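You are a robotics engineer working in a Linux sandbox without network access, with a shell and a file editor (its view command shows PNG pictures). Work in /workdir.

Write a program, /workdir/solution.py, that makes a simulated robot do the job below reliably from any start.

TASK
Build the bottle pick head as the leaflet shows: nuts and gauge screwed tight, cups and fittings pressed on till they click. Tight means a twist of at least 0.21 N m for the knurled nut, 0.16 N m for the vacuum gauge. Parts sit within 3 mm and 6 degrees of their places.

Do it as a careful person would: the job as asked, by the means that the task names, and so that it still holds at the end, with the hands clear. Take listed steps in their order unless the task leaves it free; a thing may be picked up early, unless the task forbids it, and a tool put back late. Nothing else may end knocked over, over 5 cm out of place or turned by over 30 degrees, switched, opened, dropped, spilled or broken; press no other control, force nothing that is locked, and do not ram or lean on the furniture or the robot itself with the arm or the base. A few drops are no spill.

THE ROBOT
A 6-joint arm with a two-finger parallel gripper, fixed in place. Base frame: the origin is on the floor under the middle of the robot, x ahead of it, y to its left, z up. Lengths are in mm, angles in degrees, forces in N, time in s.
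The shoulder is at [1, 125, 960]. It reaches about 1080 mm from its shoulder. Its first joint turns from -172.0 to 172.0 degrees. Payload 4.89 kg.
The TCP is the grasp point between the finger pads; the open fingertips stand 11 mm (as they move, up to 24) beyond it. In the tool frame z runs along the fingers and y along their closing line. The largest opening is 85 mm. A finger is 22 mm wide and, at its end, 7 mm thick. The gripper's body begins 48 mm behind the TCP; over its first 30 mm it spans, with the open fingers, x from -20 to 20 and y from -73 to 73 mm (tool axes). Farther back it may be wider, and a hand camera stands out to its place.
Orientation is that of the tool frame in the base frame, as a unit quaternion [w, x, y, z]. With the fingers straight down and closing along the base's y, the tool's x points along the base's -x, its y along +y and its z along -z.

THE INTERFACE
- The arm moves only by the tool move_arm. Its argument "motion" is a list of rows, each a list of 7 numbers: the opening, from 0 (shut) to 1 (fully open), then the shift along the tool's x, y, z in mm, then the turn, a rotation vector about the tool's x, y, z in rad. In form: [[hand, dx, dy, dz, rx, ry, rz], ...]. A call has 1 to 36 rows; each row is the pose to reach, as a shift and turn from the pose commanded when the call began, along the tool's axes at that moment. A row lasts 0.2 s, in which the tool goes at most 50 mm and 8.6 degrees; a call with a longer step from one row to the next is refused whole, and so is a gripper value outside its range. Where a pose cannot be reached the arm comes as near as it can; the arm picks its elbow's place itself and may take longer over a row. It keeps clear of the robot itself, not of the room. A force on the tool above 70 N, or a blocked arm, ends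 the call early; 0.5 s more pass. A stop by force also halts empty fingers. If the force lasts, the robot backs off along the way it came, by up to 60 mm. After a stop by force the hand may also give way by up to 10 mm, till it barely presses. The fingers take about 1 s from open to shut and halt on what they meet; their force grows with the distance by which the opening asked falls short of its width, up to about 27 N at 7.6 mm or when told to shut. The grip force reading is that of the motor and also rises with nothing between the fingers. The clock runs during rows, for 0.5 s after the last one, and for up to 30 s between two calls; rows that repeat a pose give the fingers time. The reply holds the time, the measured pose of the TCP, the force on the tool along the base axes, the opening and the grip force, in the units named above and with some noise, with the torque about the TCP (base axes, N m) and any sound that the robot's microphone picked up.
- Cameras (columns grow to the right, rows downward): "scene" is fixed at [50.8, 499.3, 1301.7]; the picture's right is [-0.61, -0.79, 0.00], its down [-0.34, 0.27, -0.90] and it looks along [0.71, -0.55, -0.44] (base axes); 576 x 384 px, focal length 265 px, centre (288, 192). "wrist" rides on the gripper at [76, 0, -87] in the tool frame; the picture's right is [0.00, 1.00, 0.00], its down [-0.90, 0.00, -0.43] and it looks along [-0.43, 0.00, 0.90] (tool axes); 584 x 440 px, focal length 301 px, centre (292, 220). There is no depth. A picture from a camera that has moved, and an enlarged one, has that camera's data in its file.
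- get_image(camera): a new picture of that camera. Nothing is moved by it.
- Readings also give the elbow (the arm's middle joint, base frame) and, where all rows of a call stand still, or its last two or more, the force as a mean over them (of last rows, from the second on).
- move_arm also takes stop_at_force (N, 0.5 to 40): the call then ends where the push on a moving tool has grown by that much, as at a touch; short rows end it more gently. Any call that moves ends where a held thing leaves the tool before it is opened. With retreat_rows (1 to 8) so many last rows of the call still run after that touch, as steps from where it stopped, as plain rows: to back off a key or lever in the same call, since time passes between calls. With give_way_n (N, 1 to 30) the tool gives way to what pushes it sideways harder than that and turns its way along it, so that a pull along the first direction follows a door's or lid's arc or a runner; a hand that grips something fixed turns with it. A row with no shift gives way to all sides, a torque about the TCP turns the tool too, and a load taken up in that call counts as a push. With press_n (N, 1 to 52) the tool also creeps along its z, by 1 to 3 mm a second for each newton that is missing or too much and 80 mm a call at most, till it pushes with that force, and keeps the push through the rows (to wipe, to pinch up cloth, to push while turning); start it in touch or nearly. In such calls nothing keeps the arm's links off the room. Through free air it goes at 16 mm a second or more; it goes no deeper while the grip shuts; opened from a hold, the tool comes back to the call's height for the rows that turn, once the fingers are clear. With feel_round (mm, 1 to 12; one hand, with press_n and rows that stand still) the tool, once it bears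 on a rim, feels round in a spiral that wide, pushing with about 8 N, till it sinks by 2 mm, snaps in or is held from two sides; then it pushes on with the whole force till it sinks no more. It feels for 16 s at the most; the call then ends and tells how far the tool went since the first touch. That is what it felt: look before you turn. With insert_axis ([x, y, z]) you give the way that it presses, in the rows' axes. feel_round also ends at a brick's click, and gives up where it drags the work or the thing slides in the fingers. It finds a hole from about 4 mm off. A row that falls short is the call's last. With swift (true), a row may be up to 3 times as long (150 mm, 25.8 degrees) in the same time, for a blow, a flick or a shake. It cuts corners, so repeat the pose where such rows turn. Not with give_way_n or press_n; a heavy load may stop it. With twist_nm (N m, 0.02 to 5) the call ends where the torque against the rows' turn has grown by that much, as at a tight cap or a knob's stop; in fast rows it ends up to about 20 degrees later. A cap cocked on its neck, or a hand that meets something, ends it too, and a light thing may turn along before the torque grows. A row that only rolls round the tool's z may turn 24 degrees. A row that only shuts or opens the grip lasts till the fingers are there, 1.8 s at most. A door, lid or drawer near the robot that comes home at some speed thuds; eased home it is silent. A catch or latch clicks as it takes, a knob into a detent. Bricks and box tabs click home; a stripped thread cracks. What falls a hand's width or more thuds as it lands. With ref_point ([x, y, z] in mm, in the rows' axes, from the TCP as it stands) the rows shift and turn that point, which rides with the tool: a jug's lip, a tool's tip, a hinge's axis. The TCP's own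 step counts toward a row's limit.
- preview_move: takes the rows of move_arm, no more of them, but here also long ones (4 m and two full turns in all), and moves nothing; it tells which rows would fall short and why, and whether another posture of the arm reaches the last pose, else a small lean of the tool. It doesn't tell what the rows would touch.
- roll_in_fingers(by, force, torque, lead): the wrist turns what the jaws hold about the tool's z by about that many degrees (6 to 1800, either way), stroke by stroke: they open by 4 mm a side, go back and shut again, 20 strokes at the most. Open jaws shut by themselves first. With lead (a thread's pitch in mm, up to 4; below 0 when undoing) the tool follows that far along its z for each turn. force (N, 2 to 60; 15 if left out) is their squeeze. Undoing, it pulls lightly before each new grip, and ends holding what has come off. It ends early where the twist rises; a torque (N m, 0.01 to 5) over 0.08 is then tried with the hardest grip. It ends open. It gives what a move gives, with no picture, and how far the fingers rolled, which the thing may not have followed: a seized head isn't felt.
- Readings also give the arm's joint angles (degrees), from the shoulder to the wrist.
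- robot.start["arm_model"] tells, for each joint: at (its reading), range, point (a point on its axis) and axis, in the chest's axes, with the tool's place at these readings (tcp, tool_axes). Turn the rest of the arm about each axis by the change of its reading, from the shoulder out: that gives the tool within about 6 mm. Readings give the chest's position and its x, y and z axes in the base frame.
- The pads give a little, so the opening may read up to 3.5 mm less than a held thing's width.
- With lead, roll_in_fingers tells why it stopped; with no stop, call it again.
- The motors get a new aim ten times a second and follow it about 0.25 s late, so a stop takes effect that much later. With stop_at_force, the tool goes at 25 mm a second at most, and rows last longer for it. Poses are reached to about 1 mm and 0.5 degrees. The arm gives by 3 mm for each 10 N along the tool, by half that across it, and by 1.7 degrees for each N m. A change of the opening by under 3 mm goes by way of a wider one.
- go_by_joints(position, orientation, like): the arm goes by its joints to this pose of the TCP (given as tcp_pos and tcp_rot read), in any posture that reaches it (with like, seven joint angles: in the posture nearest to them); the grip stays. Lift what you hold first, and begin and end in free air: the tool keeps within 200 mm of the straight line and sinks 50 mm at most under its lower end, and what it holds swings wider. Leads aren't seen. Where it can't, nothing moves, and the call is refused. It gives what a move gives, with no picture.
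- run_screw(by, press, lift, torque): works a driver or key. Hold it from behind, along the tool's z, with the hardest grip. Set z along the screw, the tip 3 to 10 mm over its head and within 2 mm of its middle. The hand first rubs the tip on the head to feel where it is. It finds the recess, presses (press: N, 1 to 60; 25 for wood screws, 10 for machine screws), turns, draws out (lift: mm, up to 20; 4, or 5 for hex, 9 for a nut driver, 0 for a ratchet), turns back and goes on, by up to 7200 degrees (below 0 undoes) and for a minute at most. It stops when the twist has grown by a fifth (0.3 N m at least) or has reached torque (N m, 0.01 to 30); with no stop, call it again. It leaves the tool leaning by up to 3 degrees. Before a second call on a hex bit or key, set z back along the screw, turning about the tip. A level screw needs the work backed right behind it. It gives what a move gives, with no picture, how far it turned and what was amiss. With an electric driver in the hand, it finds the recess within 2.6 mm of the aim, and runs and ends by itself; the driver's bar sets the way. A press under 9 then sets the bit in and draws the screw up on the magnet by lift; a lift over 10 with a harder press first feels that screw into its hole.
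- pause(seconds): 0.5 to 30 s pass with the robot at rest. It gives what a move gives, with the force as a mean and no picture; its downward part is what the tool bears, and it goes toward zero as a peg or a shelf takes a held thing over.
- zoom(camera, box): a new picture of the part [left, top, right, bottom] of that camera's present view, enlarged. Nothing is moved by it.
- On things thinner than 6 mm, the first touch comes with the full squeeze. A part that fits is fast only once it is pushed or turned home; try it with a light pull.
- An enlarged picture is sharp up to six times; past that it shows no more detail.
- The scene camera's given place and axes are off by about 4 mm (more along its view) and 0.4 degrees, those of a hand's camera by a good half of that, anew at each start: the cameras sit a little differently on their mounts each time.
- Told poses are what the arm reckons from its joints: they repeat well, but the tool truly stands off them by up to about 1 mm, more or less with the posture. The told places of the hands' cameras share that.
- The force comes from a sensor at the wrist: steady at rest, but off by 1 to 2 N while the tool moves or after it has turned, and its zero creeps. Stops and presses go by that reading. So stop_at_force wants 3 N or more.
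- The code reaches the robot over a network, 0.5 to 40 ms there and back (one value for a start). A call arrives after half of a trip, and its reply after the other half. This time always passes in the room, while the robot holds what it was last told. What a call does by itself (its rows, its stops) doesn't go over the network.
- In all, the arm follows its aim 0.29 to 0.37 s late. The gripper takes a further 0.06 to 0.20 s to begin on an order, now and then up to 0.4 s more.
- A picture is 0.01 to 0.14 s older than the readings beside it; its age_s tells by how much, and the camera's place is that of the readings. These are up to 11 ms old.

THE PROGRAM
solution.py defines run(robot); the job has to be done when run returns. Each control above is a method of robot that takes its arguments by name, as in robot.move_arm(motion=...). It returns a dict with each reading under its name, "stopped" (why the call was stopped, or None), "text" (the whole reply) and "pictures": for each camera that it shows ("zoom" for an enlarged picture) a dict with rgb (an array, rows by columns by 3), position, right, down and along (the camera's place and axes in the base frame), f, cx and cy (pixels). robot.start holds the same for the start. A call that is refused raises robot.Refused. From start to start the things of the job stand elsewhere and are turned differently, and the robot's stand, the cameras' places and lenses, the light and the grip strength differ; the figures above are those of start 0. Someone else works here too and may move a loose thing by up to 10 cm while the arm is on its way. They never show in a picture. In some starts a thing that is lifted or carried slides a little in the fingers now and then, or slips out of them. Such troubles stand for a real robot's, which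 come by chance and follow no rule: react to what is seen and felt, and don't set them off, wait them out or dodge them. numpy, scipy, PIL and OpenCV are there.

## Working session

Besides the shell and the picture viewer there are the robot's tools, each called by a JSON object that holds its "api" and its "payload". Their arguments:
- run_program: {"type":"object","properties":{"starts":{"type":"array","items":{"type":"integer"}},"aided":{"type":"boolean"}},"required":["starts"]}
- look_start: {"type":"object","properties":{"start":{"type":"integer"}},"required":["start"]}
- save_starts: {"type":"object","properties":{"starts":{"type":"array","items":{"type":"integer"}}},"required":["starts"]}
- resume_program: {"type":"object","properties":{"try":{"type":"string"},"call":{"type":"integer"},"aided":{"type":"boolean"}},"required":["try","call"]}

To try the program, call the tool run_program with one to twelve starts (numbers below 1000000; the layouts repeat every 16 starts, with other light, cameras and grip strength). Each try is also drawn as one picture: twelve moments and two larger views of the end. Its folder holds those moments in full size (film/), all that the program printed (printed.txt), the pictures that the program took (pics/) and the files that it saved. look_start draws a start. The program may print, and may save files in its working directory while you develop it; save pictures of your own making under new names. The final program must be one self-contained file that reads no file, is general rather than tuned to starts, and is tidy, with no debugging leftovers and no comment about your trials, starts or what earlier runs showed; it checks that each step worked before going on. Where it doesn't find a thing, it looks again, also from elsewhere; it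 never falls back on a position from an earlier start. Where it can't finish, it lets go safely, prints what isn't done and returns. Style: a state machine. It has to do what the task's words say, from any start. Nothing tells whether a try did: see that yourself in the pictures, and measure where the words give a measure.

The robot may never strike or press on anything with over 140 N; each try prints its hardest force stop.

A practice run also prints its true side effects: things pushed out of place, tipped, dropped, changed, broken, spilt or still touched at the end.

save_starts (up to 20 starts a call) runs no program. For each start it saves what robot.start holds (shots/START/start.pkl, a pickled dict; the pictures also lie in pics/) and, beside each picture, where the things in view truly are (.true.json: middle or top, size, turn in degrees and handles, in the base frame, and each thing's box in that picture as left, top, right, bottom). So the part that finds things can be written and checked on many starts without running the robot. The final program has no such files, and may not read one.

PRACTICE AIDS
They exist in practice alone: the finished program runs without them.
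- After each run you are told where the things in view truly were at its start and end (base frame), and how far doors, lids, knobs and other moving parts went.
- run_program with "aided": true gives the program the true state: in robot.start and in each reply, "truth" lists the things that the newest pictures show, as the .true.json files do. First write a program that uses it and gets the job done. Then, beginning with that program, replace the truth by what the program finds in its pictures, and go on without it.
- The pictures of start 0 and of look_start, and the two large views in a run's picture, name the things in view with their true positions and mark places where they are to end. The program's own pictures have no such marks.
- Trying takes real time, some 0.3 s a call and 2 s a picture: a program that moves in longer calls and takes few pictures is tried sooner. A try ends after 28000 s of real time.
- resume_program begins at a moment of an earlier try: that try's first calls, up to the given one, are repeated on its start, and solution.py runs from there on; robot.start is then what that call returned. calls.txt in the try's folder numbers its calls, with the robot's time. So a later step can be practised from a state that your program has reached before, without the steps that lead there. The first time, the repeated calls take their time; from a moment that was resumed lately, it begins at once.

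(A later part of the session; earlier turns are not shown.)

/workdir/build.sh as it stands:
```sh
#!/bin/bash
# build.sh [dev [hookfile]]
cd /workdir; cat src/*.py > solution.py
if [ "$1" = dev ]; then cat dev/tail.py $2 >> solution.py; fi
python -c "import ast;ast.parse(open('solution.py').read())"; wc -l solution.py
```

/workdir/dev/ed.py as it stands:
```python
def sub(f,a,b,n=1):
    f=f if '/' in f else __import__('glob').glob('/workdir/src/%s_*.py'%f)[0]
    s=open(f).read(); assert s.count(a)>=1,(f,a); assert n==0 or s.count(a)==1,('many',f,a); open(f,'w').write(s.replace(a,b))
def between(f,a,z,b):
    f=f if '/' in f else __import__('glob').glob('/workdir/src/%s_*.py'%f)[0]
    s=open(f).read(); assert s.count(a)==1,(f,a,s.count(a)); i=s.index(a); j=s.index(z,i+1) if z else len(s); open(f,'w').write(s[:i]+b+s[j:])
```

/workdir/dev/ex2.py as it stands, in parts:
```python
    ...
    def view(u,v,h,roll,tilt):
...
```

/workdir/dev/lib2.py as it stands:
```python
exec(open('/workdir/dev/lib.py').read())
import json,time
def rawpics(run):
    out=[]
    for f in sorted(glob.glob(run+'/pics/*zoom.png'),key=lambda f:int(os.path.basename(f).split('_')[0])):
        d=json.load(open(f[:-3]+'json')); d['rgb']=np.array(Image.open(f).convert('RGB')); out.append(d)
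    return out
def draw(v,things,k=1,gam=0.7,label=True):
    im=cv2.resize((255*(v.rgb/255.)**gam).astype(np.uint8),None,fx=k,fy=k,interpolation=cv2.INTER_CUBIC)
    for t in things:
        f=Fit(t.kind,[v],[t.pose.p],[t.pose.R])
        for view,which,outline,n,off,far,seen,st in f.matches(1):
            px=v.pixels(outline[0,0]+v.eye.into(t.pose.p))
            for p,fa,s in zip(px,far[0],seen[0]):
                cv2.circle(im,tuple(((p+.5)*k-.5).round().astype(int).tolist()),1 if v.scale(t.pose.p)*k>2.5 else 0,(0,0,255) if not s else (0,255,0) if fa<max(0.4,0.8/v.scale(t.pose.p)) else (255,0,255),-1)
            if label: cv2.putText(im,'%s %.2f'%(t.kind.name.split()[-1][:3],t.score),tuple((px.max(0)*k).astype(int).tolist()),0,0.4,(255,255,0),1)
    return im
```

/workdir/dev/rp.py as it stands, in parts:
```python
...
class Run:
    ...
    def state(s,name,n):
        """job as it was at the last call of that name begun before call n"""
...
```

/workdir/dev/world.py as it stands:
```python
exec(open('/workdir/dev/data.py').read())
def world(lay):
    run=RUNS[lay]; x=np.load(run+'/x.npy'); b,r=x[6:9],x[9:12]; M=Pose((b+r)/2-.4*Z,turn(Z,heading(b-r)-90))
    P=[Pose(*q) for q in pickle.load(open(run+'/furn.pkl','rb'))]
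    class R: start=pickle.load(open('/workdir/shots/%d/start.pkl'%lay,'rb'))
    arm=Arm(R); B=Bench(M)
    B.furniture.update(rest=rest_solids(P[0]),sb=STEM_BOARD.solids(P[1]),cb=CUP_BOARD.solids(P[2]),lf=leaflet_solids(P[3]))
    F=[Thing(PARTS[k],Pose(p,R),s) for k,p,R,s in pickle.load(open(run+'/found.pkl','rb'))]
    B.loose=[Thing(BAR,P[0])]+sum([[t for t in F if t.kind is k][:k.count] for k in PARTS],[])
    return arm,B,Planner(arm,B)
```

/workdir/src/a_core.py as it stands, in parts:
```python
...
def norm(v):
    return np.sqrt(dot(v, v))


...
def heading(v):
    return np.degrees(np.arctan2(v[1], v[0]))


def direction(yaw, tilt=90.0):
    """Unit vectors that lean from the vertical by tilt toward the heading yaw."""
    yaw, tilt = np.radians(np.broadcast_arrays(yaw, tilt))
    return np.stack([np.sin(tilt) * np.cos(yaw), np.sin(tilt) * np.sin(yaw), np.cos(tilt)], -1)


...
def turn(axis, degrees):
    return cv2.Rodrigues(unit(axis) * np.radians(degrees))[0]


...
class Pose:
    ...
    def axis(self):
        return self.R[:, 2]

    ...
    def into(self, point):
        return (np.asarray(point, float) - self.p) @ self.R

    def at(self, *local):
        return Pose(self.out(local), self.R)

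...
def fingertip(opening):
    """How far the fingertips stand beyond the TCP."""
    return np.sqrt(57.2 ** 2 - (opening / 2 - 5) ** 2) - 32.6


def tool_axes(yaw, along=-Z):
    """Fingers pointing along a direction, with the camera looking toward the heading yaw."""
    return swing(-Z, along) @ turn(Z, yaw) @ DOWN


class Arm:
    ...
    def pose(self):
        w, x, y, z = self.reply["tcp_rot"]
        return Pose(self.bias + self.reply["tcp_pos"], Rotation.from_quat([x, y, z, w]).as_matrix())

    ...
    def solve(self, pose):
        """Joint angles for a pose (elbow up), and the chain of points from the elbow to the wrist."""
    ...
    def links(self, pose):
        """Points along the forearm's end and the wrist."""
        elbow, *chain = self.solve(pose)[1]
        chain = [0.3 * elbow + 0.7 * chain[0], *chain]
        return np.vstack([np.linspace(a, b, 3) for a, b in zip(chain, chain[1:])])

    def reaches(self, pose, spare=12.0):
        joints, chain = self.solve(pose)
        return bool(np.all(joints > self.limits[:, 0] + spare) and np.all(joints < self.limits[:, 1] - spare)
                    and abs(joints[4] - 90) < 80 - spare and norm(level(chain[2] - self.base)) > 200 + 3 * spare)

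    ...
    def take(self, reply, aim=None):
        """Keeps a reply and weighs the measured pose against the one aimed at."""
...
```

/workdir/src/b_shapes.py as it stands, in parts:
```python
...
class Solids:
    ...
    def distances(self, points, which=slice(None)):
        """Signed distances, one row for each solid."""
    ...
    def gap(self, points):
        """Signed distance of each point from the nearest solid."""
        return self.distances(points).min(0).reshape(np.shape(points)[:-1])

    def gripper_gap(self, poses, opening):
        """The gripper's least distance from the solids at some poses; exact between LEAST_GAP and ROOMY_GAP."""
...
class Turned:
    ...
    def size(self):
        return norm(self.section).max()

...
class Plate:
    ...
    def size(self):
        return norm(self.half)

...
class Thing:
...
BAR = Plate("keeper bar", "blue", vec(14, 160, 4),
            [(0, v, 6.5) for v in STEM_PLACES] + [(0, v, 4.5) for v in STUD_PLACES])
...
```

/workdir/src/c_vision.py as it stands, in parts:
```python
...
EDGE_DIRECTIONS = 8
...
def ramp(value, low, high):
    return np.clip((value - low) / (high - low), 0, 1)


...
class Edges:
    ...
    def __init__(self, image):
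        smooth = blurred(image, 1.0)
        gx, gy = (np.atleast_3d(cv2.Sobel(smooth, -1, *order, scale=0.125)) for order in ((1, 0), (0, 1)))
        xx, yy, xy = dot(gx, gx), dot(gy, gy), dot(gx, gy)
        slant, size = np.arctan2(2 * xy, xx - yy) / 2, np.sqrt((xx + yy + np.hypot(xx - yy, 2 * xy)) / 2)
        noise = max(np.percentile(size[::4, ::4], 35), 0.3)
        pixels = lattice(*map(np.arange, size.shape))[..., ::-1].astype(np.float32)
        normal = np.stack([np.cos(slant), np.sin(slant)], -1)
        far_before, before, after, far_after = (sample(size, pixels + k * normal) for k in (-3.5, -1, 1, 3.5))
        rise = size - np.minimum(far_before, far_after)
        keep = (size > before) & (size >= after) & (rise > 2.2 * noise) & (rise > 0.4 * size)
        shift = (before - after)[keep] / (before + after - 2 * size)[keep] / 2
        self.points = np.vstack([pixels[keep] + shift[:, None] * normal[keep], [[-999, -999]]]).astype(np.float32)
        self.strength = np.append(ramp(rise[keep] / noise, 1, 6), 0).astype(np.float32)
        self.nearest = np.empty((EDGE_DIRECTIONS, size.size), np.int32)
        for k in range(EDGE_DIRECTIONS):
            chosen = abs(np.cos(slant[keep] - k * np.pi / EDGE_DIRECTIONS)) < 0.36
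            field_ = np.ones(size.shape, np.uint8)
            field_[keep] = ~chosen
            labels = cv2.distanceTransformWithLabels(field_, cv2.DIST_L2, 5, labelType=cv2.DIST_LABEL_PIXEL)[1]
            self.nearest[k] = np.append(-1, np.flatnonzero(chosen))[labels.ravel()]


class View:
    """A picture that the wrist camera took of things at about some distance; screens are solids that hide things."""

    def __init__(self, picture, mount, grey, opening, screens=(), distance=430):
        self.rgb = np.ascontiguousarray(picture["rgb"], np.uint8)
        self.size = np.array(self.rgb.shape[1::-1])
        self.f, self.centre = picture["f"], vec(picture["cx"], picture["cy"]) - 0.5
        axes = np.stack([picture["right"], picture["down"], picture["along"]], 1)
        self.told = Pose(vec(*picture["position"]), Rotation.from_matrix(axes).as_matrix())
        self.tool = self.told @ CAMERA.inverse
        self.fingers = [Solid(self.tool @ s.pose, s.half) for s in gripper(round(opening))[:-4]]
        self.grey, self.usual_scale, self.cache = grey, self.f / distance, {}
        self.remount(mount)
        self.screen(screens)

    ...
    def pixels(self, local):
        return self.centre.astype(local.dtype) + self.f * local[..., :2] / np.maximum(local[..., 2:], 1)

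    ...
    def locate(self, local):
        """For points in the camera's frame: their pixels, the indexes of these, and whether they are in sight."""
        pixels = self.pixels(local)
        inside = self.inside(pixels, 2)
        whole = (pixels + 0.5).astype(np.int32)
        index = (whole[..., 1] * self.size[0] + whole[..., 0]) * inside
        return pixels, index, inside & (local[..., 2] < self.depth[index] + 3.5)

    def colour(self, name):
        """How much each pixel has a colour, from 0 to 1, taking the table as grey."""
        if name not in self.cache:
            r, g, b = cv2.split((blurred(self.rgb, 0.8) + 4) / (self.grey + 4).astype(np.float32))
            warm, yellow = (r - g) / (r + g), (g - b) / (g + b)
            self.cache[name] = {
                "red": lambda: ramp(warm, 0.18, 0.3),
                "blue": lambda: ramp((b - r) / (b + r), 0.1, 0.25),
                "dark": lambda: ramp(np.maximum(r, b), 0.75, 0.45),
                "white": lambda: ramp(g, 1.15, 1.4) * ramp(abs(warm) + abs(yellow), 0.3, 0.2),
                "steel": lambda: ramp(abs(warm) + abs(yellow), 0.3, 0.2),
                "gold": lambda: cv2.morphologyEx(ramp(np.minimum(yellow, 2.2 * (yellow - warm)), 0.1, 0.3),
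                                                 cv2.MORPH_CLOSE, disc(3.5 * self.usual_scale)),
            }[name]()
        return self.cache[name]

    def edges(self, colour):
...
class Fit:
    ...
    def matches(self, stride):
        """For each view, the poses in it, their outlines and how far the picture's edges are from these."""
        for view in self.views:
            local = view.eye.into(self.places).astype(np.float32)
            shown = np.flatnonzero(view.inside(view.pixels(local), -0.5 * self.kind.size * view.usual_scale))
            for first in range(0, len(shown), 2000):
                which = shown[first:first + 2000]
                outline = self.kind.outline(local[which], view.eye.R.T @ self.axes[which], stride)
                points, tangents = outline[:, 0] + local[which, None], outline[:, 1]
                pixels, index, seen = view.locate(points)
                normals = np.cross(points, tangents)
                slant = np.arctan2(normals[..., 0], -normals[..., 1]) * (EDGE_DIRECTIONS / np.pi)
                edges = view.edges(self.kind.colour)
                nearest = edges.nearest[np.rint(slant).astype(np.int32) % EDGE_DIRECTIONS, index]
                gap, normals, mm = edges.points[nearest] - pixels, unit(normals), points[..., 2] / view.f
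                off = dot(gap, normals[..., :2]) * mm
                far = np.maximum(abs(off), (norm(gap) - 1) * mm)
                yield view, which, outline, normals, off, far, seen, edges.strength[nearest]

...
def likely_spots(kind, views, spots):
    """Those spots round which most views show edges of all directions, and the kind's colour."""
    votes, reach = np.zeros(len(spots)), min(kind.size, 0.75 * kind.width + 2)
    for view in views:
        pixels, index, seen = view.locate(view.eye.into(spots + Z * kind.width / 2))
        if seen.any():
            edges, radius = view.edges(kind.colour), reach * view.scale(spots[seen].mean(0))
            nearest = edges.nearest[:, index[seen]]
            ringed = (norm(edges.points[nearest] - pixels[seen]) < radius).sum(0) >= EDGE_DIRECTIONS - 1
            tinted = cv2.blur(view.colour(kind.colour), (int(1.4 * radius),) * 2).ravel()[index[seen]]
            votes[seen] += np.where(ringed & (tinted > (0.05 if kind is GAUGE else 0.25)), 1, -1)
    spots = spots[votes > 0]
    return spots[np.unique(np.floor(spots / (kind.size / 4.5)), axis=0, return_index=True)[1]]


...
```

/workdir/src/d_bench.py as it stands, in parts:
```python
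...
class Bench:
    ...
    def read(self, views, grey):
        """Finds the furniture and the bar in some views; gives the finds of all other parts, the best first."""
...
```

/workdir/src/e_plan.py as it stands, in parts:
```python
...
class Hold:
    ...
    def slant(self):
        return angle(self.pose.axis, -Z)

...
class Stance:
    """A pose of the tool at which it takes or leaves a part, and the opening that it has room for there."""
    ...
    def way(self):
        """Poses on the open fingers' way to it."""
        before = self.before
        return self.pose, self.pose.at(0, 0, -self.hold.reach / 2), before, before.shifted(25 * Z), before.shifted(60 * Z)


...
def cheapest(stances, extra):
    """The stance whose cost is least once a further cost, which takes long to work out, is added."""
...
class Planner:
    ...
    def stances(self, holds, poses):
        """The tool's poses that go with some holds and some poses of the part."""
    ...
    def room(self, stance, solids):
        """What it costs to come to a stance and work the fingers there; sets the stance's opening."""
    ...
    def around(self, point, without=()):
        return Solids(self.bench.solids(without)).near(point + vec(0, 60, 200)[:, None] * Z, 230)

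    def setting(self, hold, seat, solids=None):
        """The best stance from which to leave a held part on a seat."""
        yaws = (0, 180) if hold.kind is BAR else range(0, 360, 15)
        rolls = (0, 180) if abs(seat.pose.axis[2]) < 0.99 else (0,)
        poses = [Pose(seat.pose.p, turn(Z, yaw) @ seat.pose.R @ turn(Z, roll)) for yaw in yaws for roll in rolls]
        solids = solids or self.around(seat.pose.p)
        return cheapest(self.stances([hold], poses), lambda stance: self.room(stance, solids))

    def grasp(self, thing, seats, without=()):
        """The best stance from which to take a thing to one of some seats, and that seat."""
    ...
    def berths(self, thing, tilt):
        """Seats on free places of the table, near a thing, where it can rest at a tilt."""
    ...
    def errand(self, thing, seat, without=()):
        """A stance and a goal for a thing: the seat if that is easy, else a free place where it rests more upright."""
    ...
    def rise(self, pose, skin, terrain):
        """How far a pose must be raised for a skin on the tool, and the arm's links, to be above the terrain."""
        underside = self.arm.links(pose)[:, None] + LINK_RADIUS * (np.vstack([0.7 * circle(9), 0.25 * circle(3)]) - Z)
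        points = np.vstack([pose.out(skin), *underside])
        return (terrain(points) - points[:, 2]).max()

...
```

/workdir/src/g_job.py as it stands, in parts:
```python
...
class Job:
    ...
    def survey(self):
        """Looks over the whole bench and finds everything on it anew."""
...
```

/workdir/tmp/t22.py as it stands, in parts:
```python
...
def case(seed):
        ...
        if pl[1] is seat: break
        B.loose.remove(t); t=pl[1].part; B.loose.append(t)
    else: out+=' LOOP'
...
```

```bash
cd /workdir && pkill -f t22.py; cat > tmp/t23.py <<'EOF'
exec(open('/workdir/dev/rp.py').read())
import resource
rss=lambda: resource.getrusage(0).ru_maxrss//1024
R=Run(int(sys.argv[1])); job,a,k=R.state('survey',int(sys.argv[2])); print('before',rss()); t0=time.process_time()
job.hand.look_from=lambda *a,**k:0
def conf(finds):
    print('; '.join('%s %s %.0f s%.2f'%(t.kind.name.split()[-1],job.bench.frame.into(t.pose.p).round().astype(int),t.tilt,t.score) for t in job.bench.loose+finds)); print('peak',rss(),'cpu',time.process_time()-t0); sys.exit()
job.confirm=conf; job.survey()
EOF
python tmp/t23.py 73 40
python - <<'EOF'
exec(open('/workdir/dev/ed.py').read())
between('c','        self.points = np.vstack([pixels[keep]','class View','''        self.points = np.vstack([[-999, -999], pixels[keep] + shift[:, None] * normal[keep]]).astype(np.float32)
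        self.strength = np.append(0, ramp(rise[keep] / noise, 1, 6)).astype(np.float32)
        tables = []
        for k in range(EDGE_DIRECTIONS):
            chosen = abs(np.cos(slant[keep] - k * np.pi / EDGE_DIRECTIONS)) < 0.36
            plain = np.ones(size.shape, np.uint8)
            plain[keep] = ~chosen
            labels = cv2.distanceTransformWithLabels(plain, cv2.DIST_L2, 5, labelType=cv2.DIST_LABEL_PIXEL)[1]
            tables.append(np.append(0, 1 + np.flatnonzero(chosen))[labels[::2, ::2]])
        self.table = np.array(tables, np.min_scalar_type(len(self.points)))

    def nearest(self, directions, pixels):
        column, row = np.moveaxis((pixels / 2 + 0.5).astype(np.int32), -1, 0)
        return self.table.take((directions * self.table.shape[1] + row) * self.table.shape[2] + column, mode="clip")


''')
sub('c','''pixels, index, seen = view.locate(points)''','''pixels, _, seen = view.locate(points)''')
sub('c','''edges.nearest[np.rint(slant).astype(np.int32) % EDGE_DIRECTIONS, index]''','''edges.nearest(np.rint(slant).astype(np.int32) % EDGE_DIRECTIONS, pixels)''')
sub('c','''(norm(gap) - 1) * mm''','''(norm(gap) - 1.4) * mm''')
sub('c','''edges.nearest[:, index[seen]]''','''edges.nearest(np.arange(EDGE_DIRECTIONS)[:, None], pixels[seen])''')
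sub('c','''        self.grey, self.usual_scale, self.cache = grey, self.f / distance, {}
''','''        self.grey, self.usual_scale = grey, self.f / distance
        self.last_colour, self.found_edges = {}, {}
''')
sub('c','''        if name not in self.cache:''','''        if name not in self.last_colour:''')
sub('c','''            self.cache[name] = {
''','''            share = {
''')
sub('c','''        return self.cache[name]
''','''            self.last_colour = {name: share}
        return self.last_colour[name]
''')
sub('c','self.cache','self.found_edges',0)
sub('c','''for first in range(0, len(shown), 2000):
                which = shown[first:first + 2000]''','''for first in range(0, len(shown), 1000):
                which = shown[first:first + 1000]''')
sub('b','''        return self.distances(points).min(0).reshape(np.shape(points)[:-1])''','''        flat = np.reshape(points, (-1, 3))
        gaps = [self.distances(flat[first:first + 4000]).min(0) for first in range(0, len(flat) + 1, 4000)]
        return np.concatenate(gaps).reshape(np.shape(points)[:-1])''')
EOF
python tmp/t23.py 73 40; cat tmp/t22.log
```

```text
before 111
bar [-138   86  -37] 1 s0.74; nut [-160  335  -45] 0 s0.77; sleeve [-51 159 -38] 0 s0.74; nut [-54 -46 -45] 0 s0.72; fitting [-133 -110  -34] 0 s0.67; sleeve [-29 410 -20] 1 s0.66; stem [ 70 388  -3] 1 s0.62; cup [ -22 -291  -20] 1 s0.61; stem [ 70 232  -3] 1 s0.60; cup [-150 -297  -38] 1 s0.60; fitting [ 191 -237  -34] 3 s0.59; cup [124 -51 -38] 1 s0.56; spring [-58 292 -21] 1 s0.56; cup [-121 -370  -38] 0 s0.56; spring [-90 335 -40] 1 s0.56; stem [ 70 336  -3] 1 s0.55; spring [115 192 -39] 1 s0.53; stem [ 70 284  -3] 0 s0.53; spring [132 311 -40] 3 s0.47; nut [-210 -644  -38] 90 s0.28; sleeve [  73 -100  -42] 84 s0.28; spring [ 78  63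 -37] 85 s0.25; sleeve [ 77 105 -42] 86 s0.24; spring [ 78 -62 -37] 85 s0.23; spring [ 79  84 -37] 84 s0.23; fitting [-121  237  -23] 96 s0.20
peak 523 cpu 23.776959104
before 111
bar [-138   86  -37] 1 s0.73; nut [-160  335  -46] 0 s0.76; sleeve [-51 159 -38] 0 s0.73; nut [-54 -46 -45] 1 s0.72; fitting [-133 -110  -34] 0 s0.68; sleeve [-29 410 -20] 1 s0.66; stem [ 70 388  -3] 1 s0.63; stem [ 70 232  -3] 1 s0.61; cup [ -21 -291  -20] 1 s0.60; cup [-150 -297  -38] 1 s0.59; fitting [ 191 -237  -34] 3 s0.59; spring [-58 292 -22] 1 s0.57; stem [ 70 336  -3] 0 s0.57; cup [-121 -370  -38] 0 s0.56; spring [-90 335 -40] 1 s0.56; cup [124 -51 -38] 1 s0.56; stem [ 70 284  -3] 0 s0.54; spring [115 192 -39] 1 s0.52; spring [132 311 -40] 1 s0.48; sleeve [  73 -100  -42] 84 s0.29; nut [-210 -644  -38] 90 s0.28; sleeve [ 73 100 -42] 84 s0.25; spring [ 78  63 -37] 85 s0.25; spring [ 79  83 -37] 84 s0.24; spring [ 78 -62 -37] 85 s0.24; fitting [-121  237  -23] 96 s0.19
peak 282 cpu 25.120651241
0 red air fitting [ 171. -237.  -34.] tilt 180 ax -31: 90/30/23 0/30/15 SEAT/0/0 14s
1 cup stem [ 35. -86.  10.] tilt 96 ax 107: 90/9/8 SEAT/45/12 2s
2 suction cup [-177. -224.  -38.] tilt 58 ax -143: SEAT/28/4 2s
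3 suction cup [ -43. -155.  -38.] tilt 58 ax 156: SEAT/27/11 2s
4 suction cup [139. -85. -37.] tilt 180 ax 136: 88/45/14 58/13/3 SEAT/13/5 20s
5 suction cup [19. 19. 15.] tilt 180 ax 138: 88/45/13 58/13/3 SEAT/28/4 16s
6 cup stem [ -1. 140.  10.] tilt 96 ax 119: SEAT/51/15 0s
7 blue air fitting [-9. 47. 18.] tilt 180 ax -91: 90/30/23 SEAT/45/13 17s
8 suction cup [15. 15. 14.] tilt 58 ax 141: SEAT/28/5 1s
9 cup stem [ 23. 215. -24.] tilt 96 ax 14: SEAT/51/15 0s
10 suction cup [ -42. -116.  -37.] tilt 180 ax 49: 88/45/14 SEAT/43/7 10s
11 coil spring [ 10. 103.   8.] tilt 90 ax -26: 0/60/21 SEAT/0/1 4s
12 knurled nut [  73. -105.   14.] tilt 90 ax 83: (clear) FAIL 10s
13 red air fitting [ 18. -89.  18.] tilt 180 ax -19: 90/30/22 90/0/5 90/0/5 90/0/5 90/0/5 LOOP 30s
14 coil spring [ -50. -123.  -45.] tilt 90 ax -163: 90/0/10 90/0/6 90/0/6 90/0/6 90/0/6 LOOP 24s
15 blue air fitting [-63.   4. -34.] tilt 180 ax 8: 90/30/27 90/0/5 90/0/5 90/0/5 90/0/5 LOOP 74s
16 keeper bar [ 1. -1.  4.] tilt 0 ax 158: SEAT/0/8 0s
17 suction cup [ 148. -404.  -37.] tilt 180 ax 139: 88/45/13 58/13/3 SEAT/28/4 572s
18 red air fitting [  20. -218.  -25.] tilt 90 ax -157: SEAT/45/13 12s
19 knurled nut [ 51. 121.  50.] tilt 90 ax -101: SEAT/45/8 3s
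20 red air fitting [ 132. -192.  -43.] tilt 90 ax 26: 90/0/7 90/0/5 90/0/5 90/0/5 90/0/5 LOOP 18s
21 cup stem [ 29. 185. -42.] tilt 96 ax 26: (clear) FAIL 2s
22 suction cup [   4. -389.  -18.] tilt 88 ax -4: 58/13/3 SEAT/28/4 6s
23 spacer sleeve [ 69. 132.  10.] tilt 90 ax -8: SEAT/45/12 4s
24 cup stem [ 38. 187. -43.] tilt 84 ax -155: (clear) FAIL 2s
25 keeper bar [-20.  12.   4.] tilt 0 ax 58: SEAT/0/7 0s
```

```bash
cd /workdir; python - <<'EOF'
exec(open('/workdir/dev/ed.py').read())
between('e','    def setting(','    def grasp(','''    def setting(self, hold, seat, solids=None):
        """The best stance from which to leave a held part on a seat; a lying part must have room to be raised."""
        def extra(stance):
            cost, part = self.room(stance, solids), stance.pose @ hold.pose
            if cost < np.inf and lying:
                yaw = heading(part.axis)
                raising = Pose(part.p + 9 * Z, tool_axes(yaw, -direction(yaw, 45))).at(0, 0, -fingertip(hold.width))
                cost += min(self.room(Stance(raising, hold, 0), solids), 30)
            return cost

        yaws, lying = (0, 180) if hold.kind is BAR else range(0, 360, 15), abs(seat.pose.axis[2]) < 0.99
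        poses = [Pose(seat.pose.p, turn(Z, yaw) @ seat.pose.R @ turn(Z, roll))
                 for yaw in yaws for roll in (0, 180)[:1 + lying]]
        solids = solids or self.around(seat.pose.p)
        return cheapest(self.stances([hold], poses), extra)

''')
EOF
cat tmp/par.sh; timeout 500 tmp/par.sh tmp/t22.py 13 14 15 20 $(seq 26 65) | sort -n
```

```text
#!/bin/bash
# usage: par.sh script args...  (splits args over two processes)
s=$1; shift; a=("$@"); n=$(( (${#a[@]}+1)/2 ))
export OMP_NUM_THREADS=1 OPENBLAS_NUM_THREADS=1
python $s "${a[@]:0:$n}" > tmp/o1 2>&1 & python $s "${a[@]:$n}" > tmp/o2 2>&1; wait; cat tmp/o1 tmp/o2
13 red air fitting [ 18. -89.  18.] tilt 180 ax -19: 90/30/22 90/0/5 90/0/5 90/0/5 90/0/5 LOOP 26s
14 coil spring [ -50. -123.  -45.] tilt 90 ax -163: 90/0/10 90/0/7 90/0/7 90/0/7 90/0/7 LOOP 28s
15 blue air fitting [-63.   4. -34.] tilt 180 ax 8: 90/30/27 90/0/5 90/0/5 90/0/5 90/0/5 LOOP 30s
20 red air fitting [ 132. -192.  -43.] tilt 90 ax 26: 90/0/7 90/0/5 90/0/5 90/0/5 90/0/5 LOOP 15s
26 red air fitting [173. -79. -43.] tilt 90 ax -163: 90/0/5 90/0/5 90/0/5 90/0/5 90/0/5 LOOP 18s
27 spacer sleeve [ 98. 226. -42.] tilt 90 ax -76: 90/0/8 90/0/5 90/0/5 90/0/5 90/0/5 LOOP 24s
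28 suction cup [ 9. 22. 15.] tilt 180 ax 119: 88/45/14 SEAT/43/11 17s
29 blue air fitting [ -59. -200.  -43.] tilt 90 ax -121: SEAT/45/12 1s
30 coil spring [-64. 208. -45.] tilt 90 ax -93: (clear) FAIL 12s
31 keeper bar [-48.  23. -48.] tilt 0 ax -180: (clear) FAIL 0s
32 red air fitting [   4. -227.  -25.] tilt 90 ax -10: SEAT/45/12 2s
33 red air fitting [ 31. -61.  18.] tilt 180 ax 87: 90/30/23 90/0/5 90/0/5 90/0/5 90/0/5 LOOP 18s
34 spacer sleeve [ 48. -77.  10.] tilt 90 ax -32: SEAT/45/12 2s
35 coil spring [  6. 201. -45.] tilt 90 ax -45: (clear) FAIL 9s
36 cup stem [ 73. 219. -25.] tilt 96 ax -132: 90/6/5 90/0/4 90/0/4 90/0/4 90/0/4 LOOP 6s
37 coil spring [ 9. 14.  8.] tilt 90 ax -10: 0/60/21 SEAT/0/1 4s
38 coil spring [-46. 181. -45.] tilt 90 ax 14: 0/60/22 SEAT/0/1 3s
39 vacuum gauge [-122. -138.  -32.] tilt 90 ax -75: SEAT/45/5 1s
40 knurled nut [ 37. 263. -26.] tilt 180 ax -28: 90/60/20 SEAT/45/7 10s
41 suction cup [   3. -102.   17.] tilt 88 ax -96: SEAT/45/17 5s
42 spacer sleeve [ 29. -32.  10.] tilt 90 ax 134: SEAT/45/12 3s
43 keeper bar [  7. -30.   4.] tilt 0 ax -159: SEAT/0/13 0s
44 suction cup [ 100. -293.  -20.] tilt 58 ax -96: SEAT/28/4 2s
45 blue air fitting [42.  5. 54.] tilt 180 ax -134: (clear) FAIL 22s
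46 keeper bar [-11. -26.   4.] tilt 0 ax -103: SEAT/0/10 0s
47 spacer sleeve [ -2. -46.  10.] tilt 90 ax 115: SEAT/45/12 3s
48 coil spring [-28. 180. -44.] tilt 90 ax -49: 90/0/9 90/0/7 90/0/7 90/0/7 90/0/7 LOOP 29s
49 spacer sleeve [ 32. 176. -42.] tilt 90 ax -84: (clear) SEAT/45/13 7s
50 suction cup [  53. -426.  -35.] tilt 88 ax -5: 88/2/12 58/13/3 SEAT/28/4 6s
51 cup stem [ 43. 228. -24.] tilt 96 ax 123: 90/9/8 90/0/5 90/0/5 90/0/5 90/0/5 LOOP 5s
52 vacuum gauge [ 75. -53.  20.] tilt 90 ax -11: 54/15/2 SEAT/24/3 5s
53 suction cup [ 25. -98.  15.] tilt 180 ax 176: 88/45/13 58/13/3 SEAT/13/4 13s
54 cup stem [ 70. 156.   9.] tilt 84 ax 171: (clear) FAIL 2s
55 vacuum gauge [18. -6. 19.] tilt 180 ax -89: 90/30/12 54/15/2 SEAT/24/3 14s
56 cup stem [117. 320. -42.] tilt 96 ax 85: (clear) FAIL 1s
57 spacer sleeve [33. 53. 10.] tilt 90 ax 23: SEAT/45/12 2s
58 keeper bar [ -1. -45.   4.] tilt 0 ax 173: (clear) FAIL 0s
59 suction cup [ -13. -213.  -19.] tilt 180 ax 87: 88/45/41 58/13/3 SEAT/28/4 25s
60 coil spring [126. 183. -45.] tilt 90 ax -162: 90/0/6 90/0/6 90/0/6 90/0/6 90/0/6 LOOP 22s
61 cup stem [ 74. 103.   9.] tilt 84 ax 172: (clear) FAIL 3s
62 cup stem [ 8. 70. 10.] tilt 84 ax 77: SEAT/39/9 0s
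63 cup stem [ 60. 120.  10.] tilt 96 ax -141: (clear) FAIL 2s
64 keeper bar [-7. -3.  4.] tilt 0 ax -118: SEAT/0/9 0s
65 coil spring [ 22. 119.   8.] tilt 90 ax 60: 0/60/21 SEAT/0/1 5s
```

```bash
cd /workdir && cat > tmp/t24.py <<'EOF'
__name__='x'; exec(open('/workdir/tmp/t22.py').read())
def why(P,st,S):
    pose,w=st.pose,st.hold.width; a=P.arm
    return 'shut %.1f open %.1f reach %s links %.0f q %s'%(S.gripper_gap([pose],w),S.gripper_gap(st.way,w+7),[int(a.reaches(q)) for q in (pose,st.before,st.way[-1])],S.gap(a.links(pose)).min(),a.solve(pose)[0].round())
arm,B,P,seat,t=case(27); print(arm.limits.T)
pl=P.errand(t,seat); st=P.setting(pl[0].hold,pl[1]); q=st.pose@st.hold.pose; print(B.frame.into(q.p),heading(q.axis@B.frame.R),st.cost, q.p)
B.loose.remove(t); S=P.around(q.p)
for yaw in range(0,360,45):
    t=Thing(t.kind,Pose(q.p,B.frame.R@turn(Z,yaw)@turn(Y,90)))
    y=heading(t.pose.axis)
    for c in (0,180):
        raising = Pose(q.p + 9 * Z, tool_axes(y+c, -direction(y, 45))).at(0, 0, -fingertip(20))
        print(yaw,c,why(P,Stance(raising,st.hold,0),S))
    g=P.grasp(t,P.berths(t,0)) if yaw<180 else None; print('   ',g and (g[0].cost,g[0].hold.slant))
EOF
timeout 300 python tmp/t24.py
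```

```text
[[-170.  -95.    2.  -66. -170. -175.]
 [ 170.  112.  164.  273.  170.  175.]]
[160.  70. -42.] -45.00000000000002 6.297787336546841 [779.62 218.66 749.52]
0 0 shut 4.7 open -0.3 reach [0, 0, 0] links 38 q [ 5. 86.  0. 41. 86.  4.]
0 180 shut -6.6 open -13.3 reach [0, 0, 0] links 38 q [   5.   86.    0.   41.   86. -176.]
    None
45 0 shut 36.5 open 16.8 reach [0, 0, 0] links 69 q [ 14.  86.   0.  46. 111. -23.]
45 180 shut -6.8 open -11.4 reach [0, 0, 0] links 69 q [ 14.  86.   0.  46. 111. 157.]
    (np.float64(14.590734667834628), np.float64(59.99999999999999))
90 0 shut 16.5 open 16.8 reach [1, 1, 1] links 139 q [ 20.  62.  56.  99. 132. -63.]
90 180 shut 16.5 open 23.5 reach [1, 1, 1] links 139 q [ 20.  62.  56.  99. 132. 117.]
    (np.float64(14.051453958493578), np.float64(59.99999999999999))
135 0 shut -0.4 open -0.4 reach [1, 1, 1] links 112 q [  20.   53.   89.  165.  130. -124.]
135 180 shut 0.3 open -12.4 reach [1, 1, 1] links 112 q [ 20.  53.  89. 165. 130.  56.]
    (np.float64(14.465567600113864), np.float64(59.99999999999999))
180 0 shut 4.0 open 4.0 reach [0, 0, 0] links 103 q [   9.   50.  106.  200.   96. -174.]
180 180 shut -10.1 open -14.7 reach [1, 1, 1] links 103 q [  9.  50. 106. 200.  96.   6.]
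    None
225 0 shut 4.0 open 4.0 reach [1, 1, 1] links 107 q [ -5.  48. 105. 186.  57. 140.]
225 180 shut -10.1 open -14.7 reach [1, 1, 1] links 107 q [ -5.  48. 105. 186.  57. -40.]
    None
270 0 shut 16.5 open 16.8 reach [1, 1, 1] links 167 q [ -8.  50.  84. 126.  46.  78.]
270 180 shut 16.5 open 29.5 reach [1, 1, 1] links 167 q [  -8.   50.   84.  126.   46. -102.]
    None
315 0 shut 16.5 open 16.8 reach [1, 1, 1] links 98 q [-3. 67. 40. 71. 62. 32.]
315 180 shut 8.8 open 8.8 reach [1, 1, 1] links 98 q [  -3.   67.   40.   71.   62. -148.]
    None
```

```bash
cd /workdir && sed -i 's/B.loose.remove(t); t=pl\[1\].part; B.loose.append(t)/B.loose.remove(t); st=P.setting(pl[0].hold,pl[1]); t=Thing(t.kind,st.pose@st.hold.pose); B.loose.append(t)/' tmp/t22.py && timeout 300 tmp/par.sh tmp/t22.py 13 14 15 20 26 27 33 36 48 51 60 66 | sort -n; ./build.sh dev
```

```text
13 red air fitting [ 18. -89.  18.] tilt 180 ax -19: 90/30/22 SEAT/45/13 13s
14 coil spring [ -50. -123.  -45.] tilt 90 ax -163: 90/0/10 90/0/6 0/60/22 SEAT/0/1 12s
15 blue air fitting [-63.   4. -34.] tilt 180 ax 8: 90/30/27 SEAT/45/13 24s
20 red air fitting [ 132. -192.  -43.] tilt 90 ax 26: 90/0/7 SEAT/45/13 6s
26 red air fitting [173. -79. -43.] tilt 90 ax -163: 90/0/5 SEAT/45/13 6s
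27 spacer sleeve [ 98. 226. -42.] tilt 90 ax -76: 90/0/8 SEAT/45/12 7s
33 red air fitting [ 31. -61.  18.] tilt 180 ax 87: 90/30/23 SEAT/45/13 7s
36 cup stem [ 73. 219. -25.] tilt 96 ax -132: 90/6/5 SEAT/45/12 2s
48 coil spring [-28. 180. -44.] tilt 90 ax -49: 90/0/9 90/0/6 0/60/22 SEAT/0/1 15s
51 cup stem [ 43. 228. -24.] tilt 96 ax 123: 90/9/8 SEAT/45/12 2s
60 coil spring [126. 183. -45.] tilt 90 ax -162: 90/0/6 90/0/6 90/0/6 90/0/6 90/0/6 LOOP 23s
66 blue air fitting [  -6. -142.    9.] tilt 90 ax -169: SEAT/45/13 2s
1843 solution.py
```

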